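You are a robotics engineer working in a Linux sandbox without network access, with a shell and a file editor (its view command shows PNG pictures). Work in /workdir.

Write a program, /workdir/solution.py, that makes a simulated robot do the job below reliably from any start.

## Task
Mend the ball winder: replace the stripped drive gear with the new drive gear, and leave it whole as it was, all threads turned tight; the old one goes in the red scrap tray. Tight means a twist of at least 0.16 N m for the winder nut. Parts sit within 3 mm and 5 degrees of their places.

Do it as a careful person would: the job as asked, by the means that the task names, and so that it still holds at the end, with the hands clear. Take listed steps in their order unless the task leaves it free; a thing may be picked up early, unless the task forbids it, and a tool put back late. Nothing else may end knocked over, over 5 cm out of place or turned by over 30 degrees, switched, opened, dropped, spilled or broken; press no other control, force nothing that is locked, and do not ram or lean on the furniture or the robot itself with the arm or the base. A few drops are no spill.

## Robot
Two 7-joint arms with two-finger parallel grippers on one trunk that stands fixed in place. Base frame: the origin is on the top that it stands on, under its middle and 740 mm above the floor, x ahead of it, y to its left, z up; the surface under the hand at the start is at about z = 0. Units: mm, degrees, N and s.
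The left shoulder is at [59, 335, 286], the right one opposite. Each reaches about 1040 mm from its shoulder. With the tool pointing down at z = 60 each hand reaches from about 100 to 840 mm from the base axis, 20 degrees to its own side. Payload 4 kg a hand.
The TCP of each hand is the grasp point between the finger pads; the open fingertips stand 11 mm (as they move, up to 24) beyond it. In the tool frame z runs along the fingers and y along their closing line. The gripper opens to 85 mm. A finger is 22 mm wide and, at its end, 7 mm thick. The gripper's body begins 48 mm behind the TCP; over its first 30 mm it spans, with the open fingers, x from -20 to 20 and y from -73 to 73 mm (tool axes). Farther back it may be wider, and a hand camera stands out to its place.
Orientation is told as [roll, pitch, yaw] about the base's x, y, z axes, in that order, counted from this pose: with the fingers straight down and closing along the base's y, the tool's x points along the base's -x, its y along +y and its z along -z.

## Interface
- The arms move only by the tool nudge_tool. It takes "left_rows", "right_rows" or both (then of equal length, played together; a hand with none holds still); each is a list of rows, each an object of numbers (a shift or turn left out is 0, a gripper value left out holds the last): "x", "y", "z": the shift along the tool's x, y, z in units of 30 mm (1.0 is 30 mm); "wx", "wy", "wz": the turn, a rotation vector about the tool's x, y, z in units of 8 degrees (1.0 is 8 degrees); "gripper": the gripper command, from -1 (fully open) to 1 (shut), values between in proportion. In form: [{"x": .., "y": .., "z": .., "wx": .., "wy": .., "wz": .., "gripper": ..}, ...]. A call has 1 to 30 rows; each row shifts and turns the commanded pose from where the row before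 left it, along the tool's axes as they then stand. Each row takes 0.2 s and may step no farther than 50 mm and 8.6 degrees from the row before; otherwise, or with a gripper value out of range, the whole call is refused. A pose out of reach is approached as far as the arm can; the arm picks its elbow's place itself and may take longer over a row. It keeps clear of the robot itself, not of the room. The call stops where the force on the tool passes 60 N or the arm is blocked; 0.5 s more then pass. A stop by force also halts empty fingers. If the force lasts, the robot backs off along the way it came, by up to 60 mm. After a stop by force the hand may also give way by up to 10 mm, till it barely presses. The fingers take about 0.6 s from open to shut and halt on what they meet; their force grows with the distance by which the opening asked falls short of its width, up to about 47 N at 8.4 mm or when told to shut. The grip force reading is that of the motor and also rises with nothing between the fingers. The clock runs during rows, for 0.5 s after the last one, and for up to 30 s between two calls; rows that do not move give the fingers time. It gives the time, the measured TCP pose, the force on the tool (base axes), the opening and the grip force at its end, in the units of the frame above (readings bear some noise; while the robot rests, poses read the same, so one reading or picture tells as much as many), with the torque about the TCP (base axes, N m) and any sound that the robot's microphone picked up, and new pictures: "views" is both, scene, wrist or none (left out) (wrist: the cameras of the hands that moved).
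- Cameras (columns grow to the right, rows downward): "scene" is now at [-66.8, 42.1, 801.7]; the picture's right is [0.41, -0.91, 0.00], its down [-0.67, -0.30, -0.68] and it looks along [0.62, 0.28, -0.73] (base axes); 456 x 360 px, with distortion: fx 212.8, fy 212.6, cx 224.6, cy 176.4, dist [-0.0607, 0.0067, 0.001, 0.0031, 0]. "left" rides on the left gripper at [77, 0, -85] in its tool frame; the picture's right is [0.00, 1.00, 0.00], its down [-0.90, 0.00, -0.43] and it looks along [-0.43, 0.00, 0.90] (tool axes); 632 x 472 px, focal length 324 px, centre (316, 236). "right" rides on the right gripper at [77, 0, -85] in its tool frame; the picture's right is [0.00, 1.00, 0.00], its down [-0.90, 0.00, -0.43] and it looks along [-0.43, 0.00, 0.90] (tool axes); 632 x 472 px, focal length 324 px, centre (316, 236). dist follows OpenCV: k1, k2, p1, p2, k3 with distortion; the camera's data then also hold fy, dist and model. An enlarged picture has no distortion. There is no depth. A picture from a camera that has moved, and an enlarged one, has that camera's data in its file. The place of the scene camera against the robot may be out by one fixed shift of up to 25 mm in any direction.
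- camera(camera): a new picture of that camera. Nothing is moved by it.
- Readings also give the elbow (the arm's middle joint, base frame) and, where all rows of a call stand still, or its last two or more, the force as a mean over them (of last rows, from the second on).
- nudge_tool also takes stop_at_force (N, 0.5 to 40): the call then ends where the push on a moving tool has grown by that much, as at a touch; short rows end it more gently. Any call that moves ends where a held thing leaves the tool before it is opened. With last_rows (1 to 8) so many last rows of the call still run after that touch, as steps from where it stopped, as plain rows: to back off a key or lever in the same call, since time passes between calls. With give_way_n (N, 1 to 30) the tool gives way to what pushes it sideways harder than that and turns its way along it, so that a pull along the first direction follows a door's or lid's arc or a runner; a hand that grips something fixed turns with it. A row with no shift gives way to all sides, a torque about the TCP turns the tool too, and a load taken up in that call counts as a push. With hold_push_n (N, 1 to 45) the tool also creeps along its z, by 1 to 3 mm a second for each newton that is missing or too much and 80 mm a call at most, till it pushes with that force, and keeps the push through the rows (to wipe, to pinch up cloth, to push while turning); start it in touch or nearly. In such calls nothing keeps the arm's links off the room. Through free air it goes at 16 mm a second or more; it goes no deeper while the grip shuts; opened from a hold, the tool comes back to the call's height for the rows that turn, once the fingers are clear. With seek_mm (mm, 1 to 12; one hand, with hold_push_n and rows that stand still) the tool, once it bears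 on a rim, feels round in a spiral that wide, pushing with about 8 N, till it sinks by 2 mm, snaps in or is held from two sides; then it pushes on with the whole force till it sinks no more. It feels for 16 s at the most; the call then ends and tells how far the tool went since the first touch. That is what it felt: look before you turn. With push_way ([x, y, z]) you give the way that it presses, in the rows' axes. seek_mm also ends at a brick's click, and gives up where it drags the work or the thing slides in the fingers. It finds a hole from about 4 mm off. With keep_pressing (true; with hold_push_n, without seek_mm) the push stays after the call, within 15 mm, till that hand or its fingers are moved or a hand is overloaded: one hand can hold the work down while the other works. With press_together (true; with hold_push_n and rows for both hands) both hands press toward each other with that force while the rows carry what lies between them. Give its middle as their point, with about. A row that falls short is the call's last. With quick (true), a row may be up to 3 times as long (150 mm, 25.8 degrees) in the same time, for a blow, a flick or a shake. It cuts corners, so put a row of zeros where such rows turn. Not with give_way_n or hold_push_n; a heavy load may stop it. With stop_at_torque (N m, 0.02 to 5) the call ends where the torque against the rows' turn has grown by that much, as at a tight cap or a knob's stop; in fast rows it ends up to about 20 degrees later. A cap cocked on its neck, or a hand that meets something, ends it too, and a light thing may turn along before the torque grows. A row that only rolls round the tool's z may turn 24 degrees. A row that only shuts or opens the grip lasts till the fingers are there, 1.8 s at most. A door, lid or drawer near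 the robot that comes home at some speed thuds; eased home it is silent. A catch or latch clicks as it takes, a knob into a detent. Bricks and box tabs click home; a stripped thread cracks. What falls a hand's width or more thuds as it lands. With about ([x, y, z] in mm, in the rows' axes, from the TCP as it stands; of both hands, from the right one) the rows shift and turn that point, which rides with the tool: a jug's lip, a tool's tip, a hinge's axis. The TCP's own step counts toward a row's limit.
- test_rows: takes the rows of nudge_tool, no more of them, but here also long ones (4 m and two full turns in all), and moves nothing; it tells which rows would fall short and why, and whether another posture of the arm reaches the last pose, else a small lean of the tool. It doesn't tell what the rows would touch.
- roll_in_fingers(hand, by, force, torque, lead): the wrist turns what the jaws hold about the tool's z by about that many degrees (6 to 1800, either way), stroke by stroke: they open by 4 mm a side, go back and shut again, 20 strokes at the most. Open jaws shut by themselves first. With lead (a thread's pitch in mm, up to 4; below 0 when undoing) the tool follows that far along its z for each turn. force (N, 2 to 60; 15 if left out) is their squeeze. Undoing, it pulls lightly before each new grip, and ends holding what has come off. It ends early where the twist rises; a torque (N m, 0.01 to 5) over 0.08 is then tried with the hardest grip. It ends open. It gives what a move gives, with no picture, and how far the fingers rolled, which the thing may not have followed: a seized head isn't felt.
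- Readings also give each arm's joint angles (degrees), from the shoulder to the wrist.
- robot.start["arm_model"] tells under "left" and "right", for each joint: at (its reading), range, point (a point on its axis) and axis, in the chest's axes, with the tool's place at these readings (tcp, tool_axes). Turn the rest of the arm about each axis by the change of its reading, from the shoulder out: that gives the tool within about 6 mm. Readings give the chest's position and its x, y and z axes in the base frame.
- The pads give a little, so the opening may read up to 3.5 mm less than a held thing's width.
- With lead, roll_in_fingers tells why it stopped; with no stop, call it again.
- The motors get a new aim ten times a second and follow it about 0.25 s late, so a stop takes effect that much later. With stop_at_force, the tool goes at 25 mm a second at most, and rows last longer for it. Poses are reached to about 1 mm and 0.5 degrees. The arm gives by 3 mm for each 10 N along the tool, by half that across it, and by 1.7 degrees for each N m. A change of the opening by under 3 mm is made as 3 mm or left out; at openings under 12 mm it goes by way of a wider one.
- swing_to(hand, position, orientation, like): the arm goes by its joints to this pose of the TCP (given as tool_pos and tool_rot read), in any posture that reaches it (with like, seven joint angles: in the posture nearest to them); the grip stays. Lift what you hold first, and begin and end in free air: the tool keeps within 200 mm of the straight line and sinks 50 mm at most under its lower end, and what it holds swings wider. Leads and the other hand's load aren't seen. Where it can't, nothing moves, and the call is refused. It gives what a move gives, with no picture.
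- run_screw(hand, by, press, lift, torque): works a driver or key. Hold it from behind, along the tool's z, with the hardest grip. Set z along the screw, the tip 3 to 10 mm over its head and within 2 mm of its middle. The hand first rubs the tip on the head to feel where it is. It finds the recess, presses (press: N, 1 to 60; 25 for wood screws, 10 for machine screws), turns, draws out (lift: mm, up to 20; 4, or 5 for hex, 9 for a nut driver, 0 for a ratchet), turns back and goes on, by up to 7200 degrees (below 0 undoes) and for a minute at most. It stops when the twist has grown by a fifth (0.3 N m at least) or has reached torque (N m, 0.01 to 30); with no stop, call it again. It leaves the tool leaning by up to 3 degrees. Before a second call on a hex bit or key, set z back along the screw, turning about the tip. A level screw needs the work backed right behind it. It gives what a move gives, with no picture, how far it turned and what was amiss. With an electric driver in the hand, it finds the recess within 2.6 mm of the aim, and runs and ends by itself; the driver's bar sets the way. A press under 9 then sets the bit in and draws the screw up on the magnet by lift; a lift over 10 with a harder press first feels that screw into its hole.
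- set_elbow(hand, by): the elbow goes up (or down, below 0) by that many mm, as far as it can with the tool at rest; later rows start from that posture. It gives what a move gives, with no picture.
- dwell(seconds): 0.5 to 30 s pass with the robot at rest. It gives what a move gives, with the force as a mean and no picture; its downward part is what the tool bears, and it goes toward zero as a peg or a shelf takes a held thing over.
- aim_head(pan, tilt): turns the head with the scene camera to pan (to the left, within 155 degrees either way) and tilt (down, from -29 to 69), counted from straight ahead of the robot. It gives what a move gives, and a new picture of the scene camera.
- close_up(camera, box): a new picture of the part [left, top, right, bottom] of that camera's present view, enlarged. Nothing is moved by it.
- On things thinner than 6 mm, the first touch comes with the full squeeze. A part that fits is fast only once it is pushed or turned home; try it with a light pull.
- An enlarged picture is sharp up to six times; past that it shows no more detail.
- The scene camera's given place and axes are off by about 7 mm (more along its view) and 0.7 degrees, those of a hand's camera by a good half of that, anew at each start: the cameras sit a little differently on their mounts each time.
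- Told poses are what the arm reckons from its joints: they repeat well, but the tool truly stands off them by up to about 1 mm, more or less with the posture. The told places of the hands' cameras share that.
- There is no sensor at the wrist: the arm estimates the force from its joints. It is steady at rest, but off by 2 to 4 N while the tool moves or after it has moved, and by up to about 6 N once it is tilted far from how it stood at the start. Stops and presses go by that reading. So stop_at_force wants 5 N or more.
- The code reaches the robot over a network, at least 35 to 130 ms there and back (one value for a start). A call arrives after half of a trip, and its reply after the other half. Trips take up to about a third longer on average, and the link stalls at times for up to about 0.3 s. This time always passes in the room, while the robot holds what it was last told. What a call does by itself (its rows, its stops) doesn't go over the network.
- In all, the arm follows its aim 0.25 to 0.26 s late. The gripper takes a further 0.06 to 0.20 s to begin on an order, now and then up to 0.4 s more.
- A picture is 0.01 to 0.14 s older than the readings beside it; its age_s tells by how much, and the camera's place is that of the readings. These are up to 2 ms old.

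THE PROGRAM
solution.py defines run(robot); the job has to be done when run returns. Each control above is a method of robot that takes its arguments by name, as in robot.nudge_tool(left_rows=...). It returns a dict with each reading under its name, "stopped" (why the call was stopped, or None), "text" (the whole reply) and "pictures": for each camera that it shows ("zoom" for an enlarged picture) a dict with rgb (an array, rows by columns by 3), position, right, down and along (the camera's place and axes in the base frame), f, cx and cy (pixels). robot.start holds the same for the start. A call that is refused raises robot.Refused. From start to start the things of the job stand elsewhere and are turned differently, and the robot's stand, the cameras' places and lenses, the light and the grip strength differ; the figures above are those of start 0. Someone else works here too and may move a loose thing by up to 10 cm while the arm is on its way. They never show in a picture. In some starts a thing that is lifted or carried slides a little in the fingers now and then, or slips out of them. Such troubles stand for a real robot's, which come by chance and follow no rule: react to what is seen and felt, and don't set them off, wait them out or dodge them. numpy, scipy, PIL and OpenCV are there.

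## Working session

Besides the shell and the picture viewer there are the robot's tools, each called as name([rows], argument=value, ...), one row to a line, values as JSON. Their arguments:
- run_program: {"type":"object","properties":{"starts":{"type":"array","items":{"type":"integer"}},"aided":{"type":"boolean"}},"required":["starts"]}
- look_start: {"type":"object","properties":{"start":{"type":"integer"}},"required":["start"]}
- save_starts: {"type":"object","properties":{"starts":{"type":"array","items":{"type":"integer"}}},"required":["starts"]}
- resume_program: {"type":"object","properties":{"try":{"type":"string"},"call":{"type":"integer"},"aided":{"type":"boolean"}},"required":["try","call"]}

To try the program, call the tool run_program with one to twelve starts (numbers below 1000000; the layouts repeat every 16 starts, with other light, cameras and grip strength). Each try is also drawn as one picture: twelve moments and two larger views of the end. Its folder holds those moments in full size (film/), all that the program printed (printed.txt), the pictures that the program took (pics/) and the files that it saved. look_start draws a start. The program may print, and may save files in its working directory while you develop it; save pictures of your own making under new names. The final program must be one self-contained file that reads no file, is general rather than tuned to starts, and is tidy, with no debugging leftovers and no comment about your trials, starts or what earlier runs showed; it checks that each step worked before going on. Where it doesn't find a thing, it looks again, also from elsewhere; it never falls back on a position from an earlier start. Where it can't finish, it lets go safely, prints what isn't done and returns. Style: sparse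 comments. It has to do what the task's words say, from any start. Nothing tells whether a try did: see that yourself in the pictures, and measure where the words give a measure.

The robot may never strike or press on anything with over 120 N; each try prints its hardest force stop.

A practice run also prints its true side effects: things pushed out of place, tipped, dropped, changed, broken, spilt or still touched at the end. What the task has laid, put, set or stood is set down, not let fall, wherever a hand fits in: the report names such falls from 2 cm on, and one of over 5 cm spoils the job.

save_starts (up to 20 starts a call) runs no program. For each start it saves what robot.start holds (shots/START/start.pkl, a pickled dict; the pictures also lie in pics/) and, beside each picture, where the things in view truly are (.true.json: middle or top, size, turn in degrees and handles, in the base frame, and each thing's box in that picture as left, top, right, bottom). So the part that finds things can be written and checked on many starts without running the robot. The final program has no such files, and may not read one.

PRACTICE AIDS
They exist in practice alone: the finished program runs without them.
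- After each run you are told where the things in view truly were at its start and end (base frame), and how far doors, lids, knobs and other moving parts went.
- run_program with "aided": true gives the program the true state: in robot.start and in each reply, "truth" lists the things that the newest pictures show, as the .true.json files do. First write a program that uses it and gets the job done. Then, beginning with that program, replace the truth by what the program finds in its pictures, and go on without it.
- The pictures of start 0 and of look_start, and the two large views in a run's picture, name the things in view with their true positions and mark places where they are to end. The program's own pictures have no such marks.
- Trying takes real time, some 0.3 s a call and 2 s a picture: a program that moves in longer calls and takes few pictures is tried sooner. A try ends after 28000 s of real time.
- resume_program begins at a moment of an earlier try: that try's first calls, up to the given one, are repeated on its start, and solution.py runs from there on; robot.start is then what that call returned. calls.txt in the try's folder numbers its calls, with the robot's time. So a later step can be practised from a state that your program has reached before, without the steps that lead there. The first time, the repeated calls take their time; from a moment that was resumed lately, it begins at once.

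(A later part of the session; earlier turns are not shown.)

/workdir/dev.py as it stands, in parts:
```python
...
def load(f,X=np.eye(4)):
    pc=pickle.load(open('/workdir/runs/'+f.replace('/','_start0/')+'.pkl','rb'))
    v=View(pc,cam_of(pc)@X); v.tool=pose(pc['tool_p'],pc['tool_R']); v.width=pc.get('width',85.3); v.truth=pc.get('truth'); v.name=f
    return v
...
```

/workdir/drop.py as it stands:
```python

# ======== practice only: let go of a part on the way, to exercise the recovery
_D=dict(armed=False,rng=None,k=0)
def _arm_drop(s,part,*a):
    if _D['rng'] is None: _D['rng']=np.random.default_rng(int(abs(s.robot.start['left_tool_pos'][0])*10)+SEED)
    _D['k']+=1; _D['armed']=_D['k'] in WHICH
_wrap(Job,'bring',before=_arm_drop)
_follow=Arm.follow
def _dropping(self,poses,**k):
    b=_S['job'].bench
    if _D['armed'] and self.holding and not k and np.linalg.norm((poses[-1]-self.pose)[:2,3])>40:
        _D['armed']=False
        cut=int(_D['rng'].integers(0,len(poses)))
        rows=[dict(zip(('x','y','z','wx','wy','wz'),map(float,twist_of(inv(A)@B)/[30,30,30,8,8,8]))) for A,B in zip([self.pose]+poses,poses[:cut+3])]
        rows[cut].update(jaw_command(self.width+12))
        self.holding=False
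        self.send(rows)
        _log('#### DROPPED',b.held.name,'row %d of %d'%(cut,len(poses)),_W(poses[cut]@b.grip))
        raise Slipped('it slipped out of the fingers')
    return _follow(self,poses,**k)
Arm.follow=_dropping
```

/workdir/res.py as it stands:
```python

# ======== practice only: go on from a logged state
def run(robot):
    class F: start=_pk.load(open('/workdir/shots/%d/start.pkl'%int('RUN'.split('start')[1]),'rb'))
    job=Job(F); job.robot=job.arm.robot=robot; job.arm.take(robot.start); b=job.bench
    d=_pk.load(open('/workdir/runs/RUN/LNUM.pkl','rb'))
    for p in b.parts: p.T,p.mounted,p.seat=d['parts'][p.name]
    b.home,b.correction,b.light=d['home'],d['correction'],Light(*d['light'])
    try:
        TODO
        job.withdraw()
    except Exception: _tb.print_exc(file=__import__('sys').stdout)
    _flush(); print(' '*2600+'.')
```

resume_program(try="026_start13", call=340, aided=true)

```text
start 13: the program ran to its end; ended at 1014 s after 229 calls; force stops 0; side effects: bw bridge is still touched; picture: runs/028_start13/film.png
truly, at the start (base frame, mm): new drive gear middle [914.0, 628.0, 34.0], turned 105.0 degrees; winder bridge middle [693.0, 453.0, 57.0], turned -135.0 degrees; winder crank middle [656.0, 415.0, 88.0], turned -135.0 degrees; winder bobbin middle [742.0, 502.0, 103.0], turned -135.0 degrees; winder nut middle [672.0, 431.0, 86.0], turned -135.0 degrees; stripped drive gear middle [672.0, 431.0, 54.0], turned -135.0 degrees; red scrap tray top [488.0, 247.0, 15.0], turned 45.0 degrees; winder board middle [651.0, 495.0, 11.0], turned -135.0 degrees; ball winder base middle [693.0, 453.0, 70.0], turned -135.0 degrees
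truly, at the end (base frame, mm): new drive gear middle [672.0, 431.0, 54.0], turned 135.0 degrees; winder bridge middle [655.0, 443.0, 110.0], turned -135.0 degrees; winder crank middle [545.0, 572.0, 34.0], turned -135.0 degrees; winder bobbin middle [658.0, 630.0, 49.0], turned 75.0 degrees; winder nut middle [579.0, 511.0, 19.0], turned -33.0 degrees; stripped drive gear middle [487.0, 246.0, 38.0], turned -99.0 degrees; red scrap tray top [487.0, 247.0, 15.0], turned 45.0 degrees; ball winder base middle [693.0, 452.0, 70.0], turned -135.0 degrees; winder board middle [651.0, 495.0, 11.0], turned -135.0 degrees; scrap tray middle [487.0, 247.0, 22.0], turned -135.0 degrees; winder leaflet middle [942.0, 349.0, 133.0], turned -135.0 degrees; yellow baby jumper middle [681.0, 84.0, 29.0], its own corners (two of the hem, then the upper outer ends) [[702.0, 163.0, 6.0], [649.0, -41.0, 9.0], [738.0, 69.0, 8.0], [731.0, 74.0, 5.0]], the middle of its top edge [747.0, 98.0, 19.0], 21% lying open; finishing basket middle [672.0, 71.0, 40.0], turned -135.0 degrees
                                                                                                                                                                                                                                                                                                                                                                                                                                                                                                                                                                                                                                                                                                                                                                                                                                                                                                                                                                                                                                                                                                                                                                                                                                                                                                                                                                        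                                                                                                                                                                                                                                                                                                                                                                                                                                                                                                                                                                                                                                                                                                                                                                                                                                                                                                                                                                                                                                                                                                                                                                                                                          .
```

```bash
cd /workdir && grep -v "moved\|winder \|^   *\.\|LOOK\|conv" runs/028_start13/printed.txt | cut -c1-170 | head -60
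```

```text
 597.2 PUT_ON bridge 
 597.2 PICK bridge 
bridge: there is no way to take the bridge; trying again
 597.2 RECOVER bridge 
 597.2    release width 84.8
 599.9 FIND bridge 
 599.9 EXAMINE bridge 
 606.0    STOP None  F [-0.7, -1.4, -0.3] g 84.8  ['left hand out of reach, approached as far as the arm can: row 10 (row 10: joint 6, 7 at its end (1 is at the shoulder)
 610.7    locate bridge True [-148.32   94.97   16.39  -51.78    2.28   -4.86] mounted False spot [-148.  100.] ERR [ 0.84 -0.31 -0.55] yaw -0.2 tilt 53
 610.7 PICK bridge {'rough': True}
 610.7    plan bridge lean 52 w 33 slants 0 0 rolls 31 40 end [-250.    145.28   15.35  -51.81   -0.06   -0.03]
 644.5    measure bridge True [-148.48   95.02   17.46  -52.41    2.12   -4.83] ERR [ 0.67 -0.23  0.47] yaw -0.1 tilt 53
 651.1 PARK bridge 
 654.7    held bridge False 0.21 change [-0. -0. -0.] [0. 0. 0.] ERR [-0.2   0.24 -0.33] yaw 0.1 tilt 90
 658.3    STOP stopped in row 11 (left hand): the force on the tool changed by as much as was asked; the   F [-1.3, 0.7, 2.2] g 11.9  []
 659.0    lower gap 2.0 F [-0.4, 0.4, -0.9] lateral [-0.03 -2.13]
 659.0    release width 11.9
 662.6    measure bridge False [-250.03  145.51    0.      0.      0.     -0.4 ] ERR [ -0.16  -4.65 -15.65] yaw -0.4 tilt 90
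 662.6 FIND bridge 
 666.8    search bridge False ERR [ -0.16  -4.65 -15.65] yaw -0.4 tilt 90
 666.8 EXAMINE bridge 
 688.2    STOP None  F [0.5, 1.7, 0.5] g 85.3  ['left hand out of reach, approached as far as the arm can: row 14 (row 14: joint 6, 7 at its end (1 is at the shoulder); s
 693.5    locate bridge True [-250.15  144.15   20.53  -89.78    0.08   -0.23] mounted False spot [-240.  150.] ERR [-0.25 -0.01 -1.1 ] yaw -0.2 tilt 90
 693.5 PICK bridge 
bridge: there is no way to take the bridge; trying again
 693.5 RECOVER bridge 
 693.5    release width 85.3
 726.0 FIND bridge 
 726.0 EXAMINE bridge 
 732.9    STOP None  F [0.4, -0.2, -1.5] g 85.3  ['left hand out of reach, approached as far as the arm can: row 14 (row 14: joint 6, 7 at its end (1 is at the shoulder);
 738.2    locate bridge True [-250.05  156.19   21.35   90.26   -0.21   -0.01] mounted False spot [-250.  150.] ERR [-0.2   0.03 -0.33] yaw -0.2 tilt 90
 738.2 PICK bridge {'rough': True}
 738.2    plan bridge lean 90 w 12 slants 0 33 rolls 37 -140 end [-250.    144.95   16.75   -0.09  -86.2  -157.89]
 772.5    measure bridge True [-249.56  156.46   17.61   91.22    1.3    -1.67] ERR [ 0.28  0.31 -4.17] yaw -0.2 tilt 90
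 778.8 PARK bridge 
 791.1    held bridge True 0.63 change [-0.11 10.01 -0.66] [ 2.56 -0.18 -0.88] ERR [-2.94  0.23 -0.53] yaw 5.2 tilt 123
 794.8    lower gap 0.8 F [0.2, 3.8, 4.6] lateral [-0.43 -0.29]
 794.8    release width 12.4
 798.8    measure bridge False [-249.57  146.9     0.      0.      0.    179.24] ERR [ 0.3  10.89 -0.65] yaw 2.2 tilt 180
 798.8 FIND bridge 
 809.7    search bridge True ERR [ 1.17  0.15 -0.98] yaw 0.2 tilt 180
 809.7 PICK bridge 
 809.7    plan bridge lean 0 w 42 slants 0 0 rolls -141 33 end [-0.08  0.07 40.57 -0.    0.03  0.04]
 820.4    measure bridge True [-248.72  136.38   -0.58   -0.44    0.02  177.16] ERR [ 1.11  0.37 -1.23] yaw 0.1 tilt 180
 826.3 INSTALL bridge 
 835.3    STOP None  F [-1.0, 0.3, -1.2] g 42.1  ['left hand out of reach, approached as far as the arm can: row 8 (row 8: joint 7 at its end (1 is at the shoulder); shor
bridge: the hand did not get to its place; trying again
 835.3 RECOVER bridge 
 836.4    STOP None  F [0.1, 1.0, -4.0] g 42.1  ['left hand out of reach, approached as far as the arm can: row 3 (row 3: joint 7 at its end (1 is at the shoulder); short
 836.4 PARK bridge 
 841.1    held bridge True 0.66 change [-0.08  0.26  0.33] [-0.34  0.07 -0.35] ERR [-0.87 -0.28 -1.08] yaw -0.5 tilt 180
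 843.5    lower gap -0.4 F [0.1, 0.3, 1.1] lateral [ 0.04 -0.16]
 843.5    release width 42.1
 847.2    measure bridge True [-239.39  149.86   -0.14    0.      0.02   -9.86] ERR [-0.13  0.41 -0.79] yaw 0.1 tilt 180
 847.2 PICK bridge 
 847.2    plan bridge lean 0 w 42 slants 0 0 rolls 27 35 end [-0.08  0.07 40.57 -0.    0.03  0.04]
 849.3    measure bridge True [-239.52  149.73   -0.43    0.01    0.11   -9.89] ERR [-0.24  0.28 -1.08] yaw 0.1 tilt 180
 855.2 INSTALL bridge 
 859.0    STOP None  F [-0.5, 1.5, -1.1] g 42.1  ['left hand out of reach, approached as far as the arm can: row 16 (row 16: joint 7 at its end (1 is at the shoulder); sh
bridge: the hand did not get to its place; trying again
```

```bash
cd /workdir; grep -v "moved\|winder \|^   *\.\|conv" runs/028_start13/printed.txt | awk '$1>772 && $1<870' | grep "LOOK\|STOP" | cut -c1-260; tail -12 runs/028_start13/printed.txt | cut -c1-200; python3 - <<'EOF'
import pickle,numpy as np
for n in range(10,26):
    try: d=pickle.load(open('/workdir/runs/028_start13/L%03d.pkl'%n,'rb'))['reply']
    except: break
    print(n,d['time'],d['left_joint angles'],d['left_tool_rot'],d['left_elbow'])
print(pickle.load(open('/workdir/shots/13/start.pkl','rb'))['arm_model']['left']['range'])
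EOF
```

```text
 772.5 LOOK L14 [-249.66  150.23   95.95] roll 37 slack 356 cpu 150.7
 791.1 LOOK L15 [-250.93  131.98   62.65] roll -140 slack 242 cpu 151.0
 798.8 LOOK L16 [-255.59  132.55   89.05] roll -140 slack 275 cpu 151.4
 809.7 LOOK L17 [-279.65  170.16  283.35] roll 0 slack 346 cpu 151.6
 820.4 LOOK L18 [-278.86  136.99   64.45] roll -141 slack 381 cpu 152.6
 835.3    STOP None  F [-1.0, 0.3, -1.2] g 42.1  ['left hand out of reach, approached as far as the arm can: row 8 (row 8: joint 7 at its end (1 is at the shoulder); short by 9.0 mm and 5.0 degrees)']
 836.4    STOP None  F [0.1, 1.0, -4.0] g 42.1  ['left hand out of reach, approached as far as the arm can: row 3 (row 3: joint 7 at its end (1 is at the shoulder); short by 5.0 mm and 1.0 degrees)']
 841.1 LOOK L19 [-211.05  145.99   39.05] roll 24 slack 339 cpu 153.0
 847.2 LOOK L20 [-210.13  145.36   65.65] roll 25 slack 332 cpu 153.1
 849.3 LOOK L21 [-239.12  149.45   64.15] roll 27 slack 358 cpu 153.3
 859.0    STOP None  F [-0.5, 1.5, -1.1] g 42.1  ['left hand out of reach, approached as far as the arm can: row 16 (row 16: joint 7 at its end (1 is at the shoulder); short by 16.0 mm and 1.0 degrees)']
 864.9 LOOK L22 [-249.8   147.54   38.05] roll 37 slack 373 cpu 153.6
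  File "solution.py", line 1812, in run
    job.put_on(b.bridge)
    ~~~~~~~~~~^^^^^^^^^^
  File "solution.py", line 1745, in g
    r=f(self,*a,**k)
  File "solution.py", line 1662, in put_on
    self.bring(part, attempt, self.seated)
    ~~~~~~~~~~^^^^^^^^^^^^^^^^^^^^^^^^^^^^
  File "solution.py", line 1575, in bring
    raise Unfinished(f'the {part.name} could not be moved to its place')
<run_path>.Unfinished: the bridge could not be moved to its place
                                                                                                                                                                                                        
10 693.5 [79.4, 90.9, 145.6, 132.5, 125.7, -93.1, -156.7] [-8.6, 35.1, -140.5] [154.0, -79.9, 274.9]
11 729.3 [59.1, 51.6, 128.8, 127.7, 127.5, -86.5, -104.0] [-0.2, 15.4, -172.8] [244.0, 53.1, 543.9]
12 733.9 [19.0, 63.9, 120.3, 117.0, 129.0, -117.2, -175.1] [0.0, -15.6, -75.2] [423.8, 221.0, 466.1]
13 738.2 [80.6, 91.7, 146.4, 132.3, 126.8, -94.2, -158.0] [-8.6, 34.9, -140.2] [145.0, -81.9, 270.0]
14 772.5 [40.8, 77.5, 109.2, 121.7, 111.3, -99.0, -140.0] [-0.3, 0.0, -135.2] [381.0, 70.9, 371.1]
15 791.1 [47.9, 66.5, 71.3, 99.1, 146.8, -73.5, -13.2] [33.4, -0.2, 44.8] [327.1, 48.0, 447.8]
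16 798.8 [57.6, 64.4, 76.3, 106.2, 148.9, -65.5, -13.7] [33.5, -8.6, 38.7] [273.0, 13.0, 462.0]
17 809.7 [54.9, 54.3, 135.4, 119.3, 129.5, -99.3, -103.7] [-0.2, 14.9, -172.8] [271.1, 58.0, 528.1]
18 820.4 [43.0, 44.9, 70.7, 126.4, 122.9, -52.5, 21.9] [0.0, -0.2, 42.1] [286.9, 131.9, 578.8]
19 841.1 [36.4, 79.5, 97.7, 118.5, 103.0, -91.6, -131.8] [-0.1, 0.0, -145.2] [402.0, 93.8, 356.0]
20 847.2 [36.5, 76.9, 100.4, 117.1, 106.5, -93.1, -133.1] [-0.1, -0.1, -144.7] [398.0, 96.1, 375.0]
21 849.3 [39.8, 77.0, 101.8, 122.0, 107.4, -92.9, -131.3] [-0.1, -0.1, -144.7] [383.9, 77.0, 374.1]
22 864.9 [40.6, 82.3, 101.7, 125.0, 102.7, -95.1, -138.1] [0.3, 0.2, -136.2] [385.0, 68.0, 335.9]
23 871.7 [40.4, 79.2, 104.9, 123.6, 107.3, -96.4, -137.7] [0.2, -0.2, -136.7] [383.9, 71.9, 358.1]
24 873.7 [40.7, 79.6, 104.6, 123.6, 107.0, -96.1, -137.9] [-0.1, -0.1, -137.0] [383.1, 69.8, 356.0]
25 889.4 [40.6, 82.1, 102.1, 124.9, 103.3, -95.5, -139.0] [0.2, -0.1, -135.2] [386.1, 68.0, 337.1]
[[-175.0, 175.0], [-126.0, 126.0], [-175.0, 175.0], [2.0, 145.0], [-175.0, 175.0], [-117.0, 117.0], [-175.0, 175.0]]
```

```bash
cd /workdir && cat > joints.py <<'EOF'
import pickle,numpy as np,sys,glob
np.set_printoptions(precision=0,suppress=True,linewidth=200)
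for run in sys.argv[1:]:
  for d0 in sorted(glob.glob('/workdir/runs/'+run.rstrip('!')+'*')):
    R=[pickle.load(open(f,'rb'))['reply'] for f in sorted(glob.glob(d0+'/L*.pkl'))]
    if not R: continue
    J=np.array([r['left_joint angles'] for r in R]); E=np.array([r['left_elbow'] for r in R])
    print(d0[-12:],'j6 min %.0f'%J[:,5].min(),'first flip',next((k+1 for k in range(len(J)) if J[k,5]<0),None),'J',J.min(0),J.max(0),'elbow',E.min(0),E.max(0))
    if run.endswith('!'):
        for k,r in enumerate(R[:58]): print(k+1,r['time'],J[k],E[k],np.array(r['left_tool_pos']),np.array(r['left_tool_rot']))
EOF
python3 joints.py 021 023 024 026; python3 joints.py '026_start13!' | sed -n '2,14p;24,52p'
```

```text
s/021_start0 j6 min 1 first flip None J [-63. -13. -54.  37. -35.   1. -94.] [ 30.  68.  62. 131.  13.  74.  68.] elbow [-16. 247. 440.] [444. 621. 706.]
/021_start10 j6 min 1 first flip None J [-60.  -3. -33.  41. -40.   1. -81.] [ 14.  68.  27. 127.   1.  71.  88.] elbow [ 39. 284. 445.] [435. 578. 707.]
s/021_start7 j6 min -3 first flip 26 J [-62.   2. -52.  36. -30.  -3. -94.] [ 15.  72.  36. 120.  12.  77.  70.] elbow [ 70. 282. 416.] [417. 617. 706.]
s/023_start0 j6 min -1 first flip 27 J [-63.   2. -53.  36. -27.  -1. -94.] [ 10.  68.  17. 124.  14.  74.  68.] elbow [ 70. 296. 446.] [429. 619. 706.]
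/023_start15 j6 min -15 first flip 26 J [-61.   1. -48.  36. -33. -15. -92.] [ 18.  71.  38. 124.   9.  77.  72.] elbow [ 70. 268. 423.] [434. 604. 706.]
s/023_start3 j6 min -14 first flip 25 J [-64.   2. -57.  36. -25. -14. -96.] [ 13.  72.  25. 123.  16.  75.  64.] elbow [ 73. 302. 417.] [443. 627. 706.]
s/023_start9 j6 min -3 first flip 26 J [-47.   0. -39.  38. -61.  -3. -80.] [ 59.  71.  62. 124.  -0.  82.  96.] elbow [ 71. 184. 421.] [440. 552. 707.]
s/024_start1 j6 min 16 first flip None J [ -87.    2.  -87.    1.  -34.   16. -134.] [ 36.  90.  42. 129.  99. 102.  69.] elbow [ 69. 193. 288.] [450. 751. 706.]
s/024_start2 j6 min -114 first flip 10 J [-110.    1. -118.   34.  -57. -114. -176.] [ 65.  92. 123. 130. 168. 106.  96.] elbow [-46.  -3. 270.] [465. 700. 707.]
s/024_start4 j6 min -46 first flip 12 J [ -88.  -15. -118.    2.  -62.  -46. -154.] [ 52.  90.  54. 132. 160. 109. 101.] elbow [-45. 143. 290.] [447. 730. 707.]
/026_start11 j6 min -100 first flip 29 J [ -65.    1.  -86.   36.  -54. -100. -138.] [ 60.  71.  66. 127.  86.  88.  76.] elbow [ 72. 171. 428.] [435. 685. 706.]
/026_start13 j6 min -118 first flip 12 J [ -93.    2.  -97.   22.  -65. -118. -175.] [ 72.  95. 136. 130. 174.  81.  66.] elbow [ 45. -66. 244.] [472. 695. 706.]
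s/026_start6 j6 min 14 first flip None J [ -85.   -4.  -92.   17.  -39.   14. -151.] [ 39.  80.  47. 130.  98.  83.  78.] elbow [ 26. 179. 366.] [394. 656. 706.]
1 7.8 [-18.  39. -14.  49.  10.  74.  -4.] [307. 417. 616.] [721. 475. 344.] [  -0.   20. -168.]
2 14.2 [-32.  38.  -4.  74. -25.  63. -95.] [278. 470. 617.] [631. 507. 218.] [ -0. -25. -45.]
3 21.1 [-64.  51. -56.  79.   9.  53.  66.] [195. 625. 554.] [622. 524. 209.] [ -0.  35. 135.]
4 27.5 [ -0.  33.   1.  79.  16.  54. -51.] [287. 337. 640.] [653. 412. 230.] [   0.   20. -135.]
5 32.9 [-14.   2. -13. 111.   0.  52.   0.] [ 71. 338. 706.] [443. 339. 288.] [  -0.   15. -179.]
6 37.3 [-25.  51.  -2.  36.   1.  72.   0.] [353. 471. 553.] [744. 637. 282.] [  -0.   21. -156.]
7 41.8 [-15.  43.  -2.  74.   4.  38.  -4.] [336. 411. 593.] [735. 500. 168.] [  -0.   25. -165.]
8 57.1 [-26.  37.  -3.  68.   2.  60.   0.] [284. 443. 623.] [639. 585. 243.] [   0.   15. -157.]
9 62.1 [-40.  49.   8.  52. -31.  81. -84.] [299. 540. 561.] [608. 669. 224.] [  0. -25. -45.]
10 67.5 [ 33.  32.  52. 120.  54.   3. -93.] [256. 211. 639.] [581. 506. 196.] [   0.   45. -135.]
11 82.3 [-65.  53. -29. 102. -65.  25. -45.] [195. 635. 543.] [596. 589.  85.] [  5. -48. -27.]
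12 96.0 [  4.  58.  42. 118.  16. -48. -44.] [418. 312. 507.] [644. 622.  83.] [   0.   58. -150.]
13 102.0 [  4.  54.  42. 119.  18. -46. -44.] [402. 315. 531.] [645. 624. 111.] [   0.   58. -150.]
23 287.7 [-24.  54. -36.  62.  30.  72. -54.] [367. 474. 535.] [661. 420. 130.] [   0.   -0. -135.]
24 303.4 [-50.  32. -52.  91.  33.  57. -26.] [194. 500. 647.] [564. 480. 244.] [  -0.   15. -164.]
25 308.4 [-59.  35. -30.  84.  -9.  60. -97.] [180. 538. 632.] [535. 559. 223.] [ -0. -25. -45.]
26 313.7 [  -0.   21.  -21.  128.   84.   47. -134.] [211. 336. 679.] [508. 396. 196.] [   0.   45. -135.]
27 338.6 [-40.  64. -65.  71.  56.  78.  32.] [341. 580. 475.] [626. 465. 105.] [  0.  -0. 127.]
28 348.9 [-57.  66. -63.  84.  61.  68.  29.] [261. 654. 464.] [544. 573.  41.] [ -0.   0. 135.]
29 354.5 [-58.  64. -65.  83.  59.  70.  31.] [254. 651. 476.] [544. 573.  68.] [ -0.   0. 135.]
30 362.5 [-27.  63. -47.  52.  41.  79. -54.] [389. 505. 481.] [694. 452. 115.] [   0.   -0. -135.]
31 380.3 [-87.  22. -97. 121.  34.  51. -35.] [ 55. 480. 679.] [396. 384. 244.] [  -0.   15. -172.]
32 385.8 [-93.  18. -58. 119. -13.  49. -90.] [ 45. 450. 689.] [370. 458. 222.] [ -0. -25. -45.]
33 391.0 [  -9.   18.  -59.  128.   55.   68. -126.] [178. 357. 689.] [375. 300. 216.] [  -8.   35. -140.]
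34 423.8 [-46.  47. -56. 110.  54.  52. -84.] [265. 552. 578.] [481. 410.  83.] [   1.    3. -135.]
35 433.1 [-45.  45. -53. 122.  58.  43. -93.] [264. 544. 585.] [411. 382.  49.] [   0.    0. -135.]
36 439.2 [-48.  43. -58. 121.  52.  46. -89.] [243. 543. 599.] [409. 382.  76.] [   0.    0. -135.]
37 446.5 [-32.  66. -63.  60.  56.  81. -20.] [380. 540. 460.] [672. 431. 107.] [  0.  -0. 180.]
38 462.1 [-47.  42. -76.  93.  52.  67. -41.] [241. 542. 601.] [575. 374. 243.] [   0.   15. -176.]
39 467.6 [ -62.   36.  -55.   94.   10.   50. -124.] [170. 549. 628.] [549. 444. 223.] [ -0. -25. -45.]
40 472.7 [   3.   32.  -42.  116.   77.   70. -137.] [282. 324. 643.] [522. 280. 197.] [   0.   45. -135.]
41 485.8 [-26.  35.  -4. 105. 142. -36. -81.] [273. 438. 632.] [564. 406. 114.] [ -1.  26. 133.]
42 496.0 [  40.   40.   44.  108.  142.  -47. -155.] [275. 157. 603.] [487. 248.  78.] [ -0.   0. 180.]
43 502.5 [  42.   39.   47.  108.  143.  -49. -156.] [265. 155. 609.] [486. 247.  92.] [ -0.   0. 180.]
44 508.5 [  -4.   74.   47.   44.  120.  -35. -161.] [464. 365. 399.] [902. 623.  87.] [   0.   42. -156.]
45 511.3 [  -9.   72.   40.   43.  117.  -36. -146.] [457. 397. 409.] [902. 625.  88.] [   0.   42. -164.]
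46 525.4 [ -11.   61.   48.   30.  135.  -77. -168.] [421. 405. 488.] [790. 610. 237.] [  -0.   21. -160.]
47 528.4 [ -10.   67.   77.   22.  108.  -89. -175.] [441. 410. 446.] [784. 612. 236.] [   1.   18. -153.]
48 531.7 [  31.   71.   88.   84.  103.  -46. -170.] [407. 132. 419.] [753. 536. 195.] [  -0.   45. -135.]
49 542.8 [  -1.   78.   73.   45.   94.  -55. -151.] [472. 348. 368.] [865. 626.  90.] [   0.   35. -159.]
50 557.0 [  46.   69.   88.   99.  106.  -50. -172.] [343.  53. 429.] [664. 425. 141.] [  -0.   35. -135.]
51 569.9 [  46.   71.   84.  100.  102.  -47. -170.] [348.  51. 414.] [664. 424. 110.] [  -1.   35. -135.]
```

```bash
cd /workdir && ls && wc -l src/*.py && cat build.sh mkres.sh mkdrop.sh
```

```text
__pycache__
base.py
build.sh
bundle.py
dbg.py
dev.py
drop.py
joints.py
loc_cases.pkl
loc_cases.py
loc_eval.py
mkdrop.py
mkdrop.sh
mkres.sh
mont.py
ortho.py
pics
plan_eval.py
rep.sh
res.py
runs
shots
solution.py
solution_025.py
src
src_v1
src_v2
src_v3
start0
sub.py
tab.py
  207 src/a_geo.py
   88 src/b_parts.py
  291 src/c_see.py
  146 src/d_arm.py
  396 src/e_bench.py
  591 src/f_job.py
 1719 total
#!/bin/bash
cd /workdir; cat src/[a-z]_*.py > solution.py
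for a in "$@"; do cat $a.py >> solution.py; done
python3 -m py_compile solution.py && wc -l solution.py
#!/bin/bash
cd /workdir; ./build.sh dbg; sed "s/RUN/$1/; s/LNUM/L$2/; s/TODO/$3/" res.py >> solution.py; python3 -m py_compile solution.py
#!/bin/bash
cd /workdir; ./build.sh dbg; sed "s/SEED/$1/; s/WHICH/$2/" drop.py >> solution.py; python3 -m py_compile solution.py
```

```bash
cd /workdir && cat src/a_geo.py src/b_parts.py src/d_arm.py
```

```text
"""Replace the ball winder's drive gear with the left arm, guided by its hand camera."""
from collections import namedtuple
from contextlib import suppress
from functools import lru_cache, partial
from itertools import islice, product

import cv2
import numpy as np
from numpy.linalg import inv
from scipy import fft, ndimage
from scipy.optimize import least_squares
from scipy.spatial import ConvexHull
from scipy.spatial.transform import Rotation

UP = np.array([0.0, 0.0, 1.0])
TOOL_DOWN = np.diag([-1.0, 1.0, -1.0])


# ---------------------------------------------------------------- poses

def unit(v):
    return v / np.maximum(np.linalg.norm(v, axis=-1, keepdims=True), 1e-9)


def wrap(angle, period=360.0):
    return (angle + period / 2) % period - period / 2


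def pose(at=(0, 0, 0), rot=np.eye(3)):
    T = np.eye(4)
    T[:3, :3], T[:3, 3] = rot, at
    return T


def turned(rotvec):
    return Rotation.from_rotvec(rotvec, degrees=True).as_matrix()


def turn_of(rot):
    return Rotation.from_matrix(rot).as_rotvec(degrees=True)


def upright(at, yaw=0.0):
    return pose(at, turned(UP * yaw))


def heading(v):
    return np.degrees(np.arctan2(v[1], v[0]))


def yaw_of(T):
    return heading(T[:3, 0])


def tilt_of(T):
    return np.degrees(np.arccos(np.clip(T[2, 2], -1, 1)))


def carry(T, points):
    return np.asarray(points, float) @ T[:3, :3].T + T[:3, 3]


def shifted(T, by):
    return pose(T[:3, 3] + by, T[:3, :3])


def apart(A, B):
    """Distance and angle between two poses."""
    return np.linalg.norm(A[:3, 3] - B[:3, 3]), np.linalg.norm(turn_of(A[:3, :3].T @ B[:3, :3]))


def near(A, B, distance, angle):
    return bool(np.all(np.array(apart(A, B)) < (distance, angle)))


def lattice(middle, span, step):
    """Points `step` apart in a box that reaches `span` from its middle."""
    axes = [m + step * np.arange(-(s // step), s // step + 1) for m, s in zip(middle, span)]
    return np.stack(np.meshgrid(*axes, indexing='ij'), -1).reshape(-1, 3)


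def twist(x):
    return pose(x[:3], turned(x[3:]))


def twist_of(T):
    return np.r_[T[:3, 3], turn_of(T[:3, :3])]


# ---------------------------------------------------------------- shapes

def circle(radius, sides=48):
    a = np.arange(sides) * 2 * np.pi / sides
    return radius * np.c_[np.cos(a), np.sin(a)]


def rectangle(length, width):
    return np.array([[1, -1], [1, 1], [-1, 1], [-1, -1]]) * [length / 2, width / 2]


def toothed(count, root, tip, root_width, tip_width, phase=0.0):
    tooth = np.array([[root, -root_width / 2], [tip, -tip_width / 2], [tip, tip_width / 2], [root, root_width / 2]])
    return np.concatenate([tooth @ turned(UP * (k + phase) * 360 / count)[:2, :2].T for k in range(count)])


def encloses(polygon, points):
    sides, rays = np.roll(polygon, -1, 0) - polygon, points[:, None] - polygon
    return np.all(sides[:, 0] * rays[..., 1] >= sides[:, 1] * rays[..., 0], axis=1)


def hull_planes(points, count=18):
    planes = np.unique(ConvexHull(points).equations.round(4), axis=0)
    return planes[np.arange(count) % len(planes)]


class Shape:
    """Sampled edges to match in pictures, convex solids that hide them, and coloured surface points."""

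    def __init__(self):
        self.edges = np.zeros((0, 14))
        self.solids = np.zeros((0, 18, 4))
        self.skin = np.zeros((0, 6))
        self.paint = np.zeros(0, int)
        self.hulls = []

    def size(self):
        return np.ptp(self.skin[:, :3], axis=0)

    def middle(self):
        return self.skin[:, :3].min(0) + self.size() / 2

    @staticmethod
    def edge(a, b, n1, n2, bevel=0.0):
        length = np.linalg.norm(b - a)
        n = int(np.ceil(length / 1.5))
        at = a + np.outer((np.arange(n) + 0.5) / n, b - a) - bevel * (n1 + n2) / (1 + n1 @ n2)
        return np.c_[at, np.tile(np.r_[(b - a) / length, n1, n2, bevel, length / n], (n, 1))]

    def loft(self, outline, layers, at=(0, 0), paint=-1, bevel=0.0, core=None, edges='all'):
        """Stack `outline` at the given (z, scale) layers; edges is 'all', 'top', 'hole' or 'none'."""
        rings = np.array([np.c_[outline * s + at, np.full(len(outline), z)] for z, s in layers])
        ahead = np.roll(rings, -1, axis=1)
        faces = unit(np.cross((ahead - rings)[:-1], rings[1:] - rings[:-1])) * (-1 if edges == 'hole' else 1)
        caps = np.broadcast_to(UP, (1,) + faces.shape[1:])
        normals = np.concatenate([-caps, faces, caps])
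        found = [self.edges]
        for k in {'all': range(len(rings)), 'none': []}.get(edges, [len(rings) - 1]):
            for i in range(len(outline)):
                found.append(self.edge(rings[k, i], ahead[k, i], normals[k, i], normals[k + 1, i], bevel))
                if k and edges == 'all':
                    found.append(self.edge(rings[k - 1, i], rings[k, i], faces[k - 1, i - 1], faces[k - 1, i], bevel))
        self.edges = np.concatenate(found)
        if edges != 'hole':
            self.fill(outline if core is None else core, layers, at, paint)
        return self

    def fill(self, outline, layers, at, paint):
        coarse = outline[::max(1, len(outline) // 16)]
        rings = [np.c_[coarse * s + at, np.full(len(coarse), z)] for z, s in layers]
        skin = []
        for low, high in zip(rings, rings[1:]):
            self.solids = np.concatenate([self.solids, [hull_planes(np.r_[low, high])]])
            self.hulls.append((np.r_[low, high], paint))
            for a, b, c, d in zip(low, np.roll(low, -1, 0), high, np.roll(high, -1, 0)):
                s, t = (g.reshape(-1, 1) for g in np.meshgrid(steps(b - a), steps(c - a)))
                points = (a + s * (b - a)) * (1 - t) + (c + s * (d - c)) * t
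                skin.append(np.c_[points, np.tile(unit(np.cross(b - a, c - a)), (len(points), 1))])
        for ring, side in ((rings[0], -1), (rings[-1], 1)):
            low, span = ring.min(0), np.ptp(ring, axis=0)
            s, t = (g.ravel() for g in np.meshgrid(steps(span[0]), steps(span[1])))
            points = low + np.c_[s, t, s] * span
            skin.append(np.c_[points, np.tile(UP * side, (len(points), 1))][encloses(ring, points)])
        skin = np.concatenate(skin)
        self.skin = np.r_[self.skin, skin]
        self.paint = np.r_[self.paint, np.full(len(skin), paint)]

    def block(self, size, z0, z1, **style):
        return self.loft(rectangle(*size), [(z0, 1), (z1, 1)], **style)

    def round(self, *profile, **style):
        return self.loft(circle(1.0), profile, **style)

    def hole(self, outline, z, at=(0, 0), bevel=0.0):
        return self.loft(outline, [(z - 1, 1), (z, 1)], at, bevel=bevel, edges='hole')

    def bore(self, outline, z, at=(0, 0), bevel=0.0):
        """A hole from height z right through to the underside."""
        keep = ~encloses(outline + at, self.skin[:, :2])
        self.skin, self.paint = self.skin[keep], self.paint[keep]
        underside = Shape().hole(outline, 0, bevel=bevel)
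        return self.hole(outline, z, at, bevel).join(underside, pose((*at, 0), turned((180, 0, 0))))

    def join(self, other, T):
        R = T[:3, :3]
        e = other.edges
        self.edges = np.r_[self.edges, np.c_[carry(T, e[:, :3]), (e[:, 3:12].reshape(-1, 3, 3) @ R.T).reshape(-1, 9), e[:, 12:]]]
        self.solids = np.r_[self.solids, other.solids @ inv(T)]
        self.skin = np.r_[self.skin, np.c_[carry(T, other.skin[:, :3]), other.skin[:, 3:] @ R.T]]
        self.paint = np.r_[self.paint, other.paint]
        self.hulls += [(carry(T, points), paint) for points, paint in other.hulls]
        return self


def steps(span, pitch=4.0):
    n = max(1, int(np.ceil(np.linalg.norm(span) / pitch)))
    return (np.arange(n) + 0.5) / n


MAT, TEAL, RED, YELLOW, WHITE, WOOD, BROWN, BRASS = range(8)
GEAR_X, PINION_X, POST_X = -30.0, 70.0, 125.0


def base_shape():
    s = Shape().block((289.8, 120), 5.6, 17.7, paint=WOOD, bevel=2.1)
    for x in (-POST_X, POST_X):
        s.block((18.1, 42), 17.7, 39.9, at=(x, 0), paint=WOOD, bevel=1.1)
        s.round((40, 4), (49.7, 4), (51.1, 2.85), at=(x, 0))
    s.round((17.7, 14.8), (19.9, 14.8), at=(GEAR_X, 0))
    s.round((20, 4), (66.7, 4), at=(GEAR_X, 0)).round((66.7, 2.9), (79.3, 2.9), (80.8, 2), at=(GEAR_X, 0))
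    for corner in rectangle(274, 104):
        s.block((36, 36), 0, 13, at=corner, edges='none')
    return s.block((4, 4), 18, 97, at=(132, -45), edges='none').block((22, 22), 97, 119, at=(132, -45), edges='none')


def pinion_shape():
    s = Shape().loft(toothed(20, 22, 27.25, 4.64, 2.4, 0.5), [(0, 1), (10, 1)], core=circle(25), edges='top')
    return s.round((10, 8.95), (33.5, 8.95)).loft(rectangle(10, 10), [(34, 1), (63, 1), (65, 0.6)])


def square_shape(paint):
    return Shape().loft(rectangle(16, 16), [(34, 1), (44.7, 1), (46, 0.85)], paint=paint)


def gear_shape(paint):
    s = square_shape(paint).round((10, 11.9), (33.25, 11.9), (34, 11.3), paint=paint)
    s.loft(toothed(60, 72.23, 77.35, 5.13, 2.42), [(0, 1), (10, 1)], paint=paint, core=circle(75), edges='top')
    return s.bore(circle(4.1), 46)


def bridge_shape():
    s = Shape().block((276, 41.8), 0, 12, paint=BROWN, bevel=0.8)
    for x, radius in ((-POST_X, 4.3), (GEAR_X, 12.7), (PINION_X, 9.8), (POST_X, 4.3)):
        s.bore(circle(radius), 12, at=(x, 0), bevel=0.8)
    return s


def crank_shape():
    s = Shape().block((76, 30), 0, 11.8, at=(-22, 0), paint=WOOD, bevel=0.5).bore(rectangle(16.7, 16.7), 11.8, bevel=0.5)
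    return s.round((12, 4.7), (16, 6), (21.6, 8.8), (41.5, 8.85), (44.3, 6.3), (46, 2.5), at=(-50, 0), paint=BROWN)


def nut_shape():
    return Shape().round((0, 8), (5, 8), paint=BRASS).round((5, 13.83), (15, 13.83), paint=BRASS).bore(circle(3.2), 15)


def bobbin_shape():
    s = Shape().round((0, 36), (6, 36), (9, 19.85), (69.7, 17.45), (75, 15.1), paint=TEAL)
    return s.hole(rectangle(29, 1.65), 75).hole(rectangle(1.65, 29), 75).bore(rectangle(10.8, 10.8), 35)


def tray_shape():
    s = Shape().block((180, 180), 0, 4, paint=RED, edges='none')
    for size, at in (((170, 3), (0, 93.5)), ((170, 3), (0, -93.5)), ((3, 170), (93.5, 0)), ((3, 170), (-93.5, 0))):
        s.block(size, 0, 22, at=at, paint=RED, bevel=0.8, edges='top')
    return s


def fingertip(width):
    return np.sqrt(57.5 ** 2 - (width / 2 - 5.7) ** 2) - 33


def hand_pieces(width):
    """Corner points of convex pieces that cover the hand, in the tool frame; the last one is the camera."""
    tip, half = fingertip(width), width / 2
    pieces = [[(x, y, z) for x, y in circle(radius, 8) for z in span] for radius, span in ((41, (-150, -64)), (55, (-320, -150)))]
    for side in (-1, 1):
        for depth, corners in ((11, ((half, tip), (half + 8, tip), (half + 8, tip - 40), (half, tip - 40))),
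                               (13, ((half + 6, tip - 10), (half + 15, tip - 14), (half + 21, tip - 42), (half + 6, tip - 42))),
                               (20, ((half - 1, tip - 44), (half + 22, tip - 43), (half + 34, -55), (72, -75), (55, -100), (5, -85)))):
            pieces.append([(x, side * y, z) for x in (-depth, depth) for y, z in corners])
    pieces.append([(x, y, z) for x in (30, 100) for y in (-26, 26) for z in (-125, -68)])
    return [np.array(piece, float) for piece in pieces]


@lru_cache(maxsize=None)
def hand_solids(width):
    return np.array([hull_planes(piece) for piece in hand_pieces(width)])


@lru_cache(maxsize=None)
def hand_points(width):
    share = np.linspace(0, 1, 5)[:, None, None, None]
    points = [(piece * share + piece[:, None] * (1 - share)).reshape(-1, 3) for piece in hand_pieces(width)]
    return np.unique(np.concatenate(points).round(), axis=0)


# ---------------------------------------------------------------- the arm

class Slipped(Exception):
    """The held part has left the fingers."""


class Hindered(Exception):
    """A step has failed; it may be tried afresh."""


class Awkward(Hindered):
    """A part lies where none of its usual holds can be reached."""


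class Unfinished(Exception):
    """The job cannot be taken further."""


def hand_turn(yaw, lean=0.0):
    """Tool rotation at this yaw, with the fingers swung toward the camera's side by `lean`."""
    return turned(UP * yaw) @ turned((0, lean, 0)) @ TOOL_DOWN


def camera_pose(picture):
    return pose(picture['position'], turned(turn_of(np.c_[picture['right'], picture['down'], picture['along']])))


def jaw_command(width):
    return {'gripper': float(np.clip(1 - 2 * width / 85, -1, 1))}


def roll_rows(angle, advance):
    count = int(np.ceil(abs(angle) / 24))
    return [{'wz': angle / count / 8, 'z': float(advance / count / 30)}] * count


class Arm:
    def __init__(self, robot):
        self.robot, self.holding = robot, False
        self.take(robot.start)
        model = robot.start['arm_model']['left']
        joints = np.array(model['point'])
        self.shoulder = joints[1] + robot.start['chest position']
        self.upper, self.fore = np.linalg.norm(joints[3] - joints[1]), np.linalg.norm(joints[5] - joints[3])
        self.wrist = np.linalg.norm(joints[5] - model['tcp'])
        self.mount = inv(self.pose) @ camera_pose(robot.start['pictures']['left'])

    @property
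    def width(self):
        return int(np.clip(round(self.reply['left_grip_width']), 0, 85))

    def azimuth(self, point):
        return heading(point - self.shoulder)

    def outward(self, point):
        """The axis that swings the fingers away from the shoulder."""
        return np.cross(turned(UP * self.azimuth(point))[:, 0], UP)

    def roll(self, T):
        """The hand's turn from the middle of the last joint's range."""
        return wrap(heading(T[:3, 1]) + 90 - self.azimuth(T[:3, 3]))

    def slack(self, T):
        """How much farther the arm could stretch at this pose."""
        return self.upper + self.fore - np.linalg.norm(T[:3, 3] - self.wrist * T[:3, 2] - self.shoulder)

    def bend(self, T):
        """The angle between the forearm and the tool, with the elbow up."""
        along = T[:3, 3] - self.wrist * T[:3, 2] - self.shoulder
        far, along = np.linalg.norm(along), unit(along)
        dip = np.arccos(np.clip((self.fore ** 2 + far ** 2 - self.upper ** 2) / (2 * self.fore * far), -1, 1))
        forearm = along * np.cos(dip) + unit(along * along[2] - UP) * np.sin(dip)
        return np.degrees(np.arccos(np.clip(forearm @ T[:3, 2], -1, 1)))

    def reaches(self, T):
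        return 14 < self.slack(T) < 420 and abs(self.roll(T)) < 160 and self.bend(T) < 112

    def line(self, A, B, step=35.0, turn=8.0):
        """Poses from A to B, turning the way that the wrist can."""
        yaws = [self.roll(T) + self.azimuth(T[:3, 3]) for T in (A, B)]
        leans = [turned(-UP * yaw) @ T[:3, :3] for yaw, T in zip(yaws, (A, B))]
        swing, shift = turn_of(leans[0].T @ leans[1]), B[:3, 3] - A[:3, 3]
        count = int(np.ceil(max(np.linalg.norm(shift) / step, (abs(yaws[1] - yaws[0]) + np.linalg.norm(swing)) / turn, 1e-6)))
        return [pose(A[:3, 3] + s * shift, turned(UP * (yaws[0] + s * (yaws[1] - yaws[0]))) @ leans[0] @ turned(s * swing))
                for s in np.arange(1, count + 1) / count]

    def take(self, reply):
        rot = Rotation.from_euler('xyz', reply['left_tool_rot'], degrees=True).as_matrix()
        self.reply, self.pose = reply, pose(reply['left_tool_pos'], rot @ TOOL_DOWN)
        if self.holding and ('left the tool' in (reply['stopped'] or '') or reply['left_grip_width'] < 2):
            self.holding = False
            raise Slipped('it slipped out of the fingers')
        return reply

    def send(self, rows, **options):
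        """Play rows; tells whether they ran without a stop."""
        for k in range(0, len(rows), 30):
            if self.take(self.robot.nudge_tool(left_rows=rows[k:k + 30], **options))['stopped']:
                return False
        return True

    def follow(self, poses, **options):
        rows = []
        for A, B in zip([self.pose] + poses, poses):
            step = twist_of(inv(A) @ B) / [30, 30, 30, 8, 8, 8]
            rows.append(dict(zip(('x', 'y', 'z', 'wx', 'wy', 'wz'), map(float, step))))
        return self.send(rows, **options)

    def move(self, goal, step=35.0, **options):
        return self.follow(self.line(self.pose, goal, step), **options)

    def rise(self, by, step=20.0, **options):
        return self.move(shifted(self.pose, UP * by), step, **options)

    def align(self, goal):
        """Move at the present height to stand straight above a pose."""
        above = shifted(goal, UP * (self.pose[2, 3] - goal[2, 3]))
        return near(self.pose, above, 1.5, 1) or self.move(above, 10, stop_at_force=12)

    def sink(self, goal, stages, step=5.0):
        """Go down toward a pose through these heights above it; each stage takes out the lag that the last one left."""
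        return self.align(goal) and all(self.move(shifted(goal, UP * height), step, stop_at_force=12)
                                        for height in stages if self.pose[2, 3] > goal[2, 3] + height + 1)

    def jaws(self, width):
        if width:
            self.holding = False
        self.send([jaw_command(width)])

    def picture(self, box=None):
        if box is None:
            self.take(self.robot.dwell(seconds=0.5))
            return self.robot.camera(camera='left')['pictures']['left']
        return self.robot.close_up(camera='left', box=[float(v) for v in box])['pictures']['zoom']

    def gaze(self, target, distance, yaw, lean):
        """A tool pose within reach that shows `target` above the fingers in the picture."""
        offset = carry(self.mount, distance * unit(np.array([0, -0.15, 1])))
        for extra in sorted(range(-54, 55, 6), key=abs):
            rot = turned(self.outward(target) * extra) @ hand_turn(yaw, lean)
            T = pose(target - rot @ offset, rot)
            if self.reaches(T) and tilt_of(T) > 122:
                return T
        return None
```

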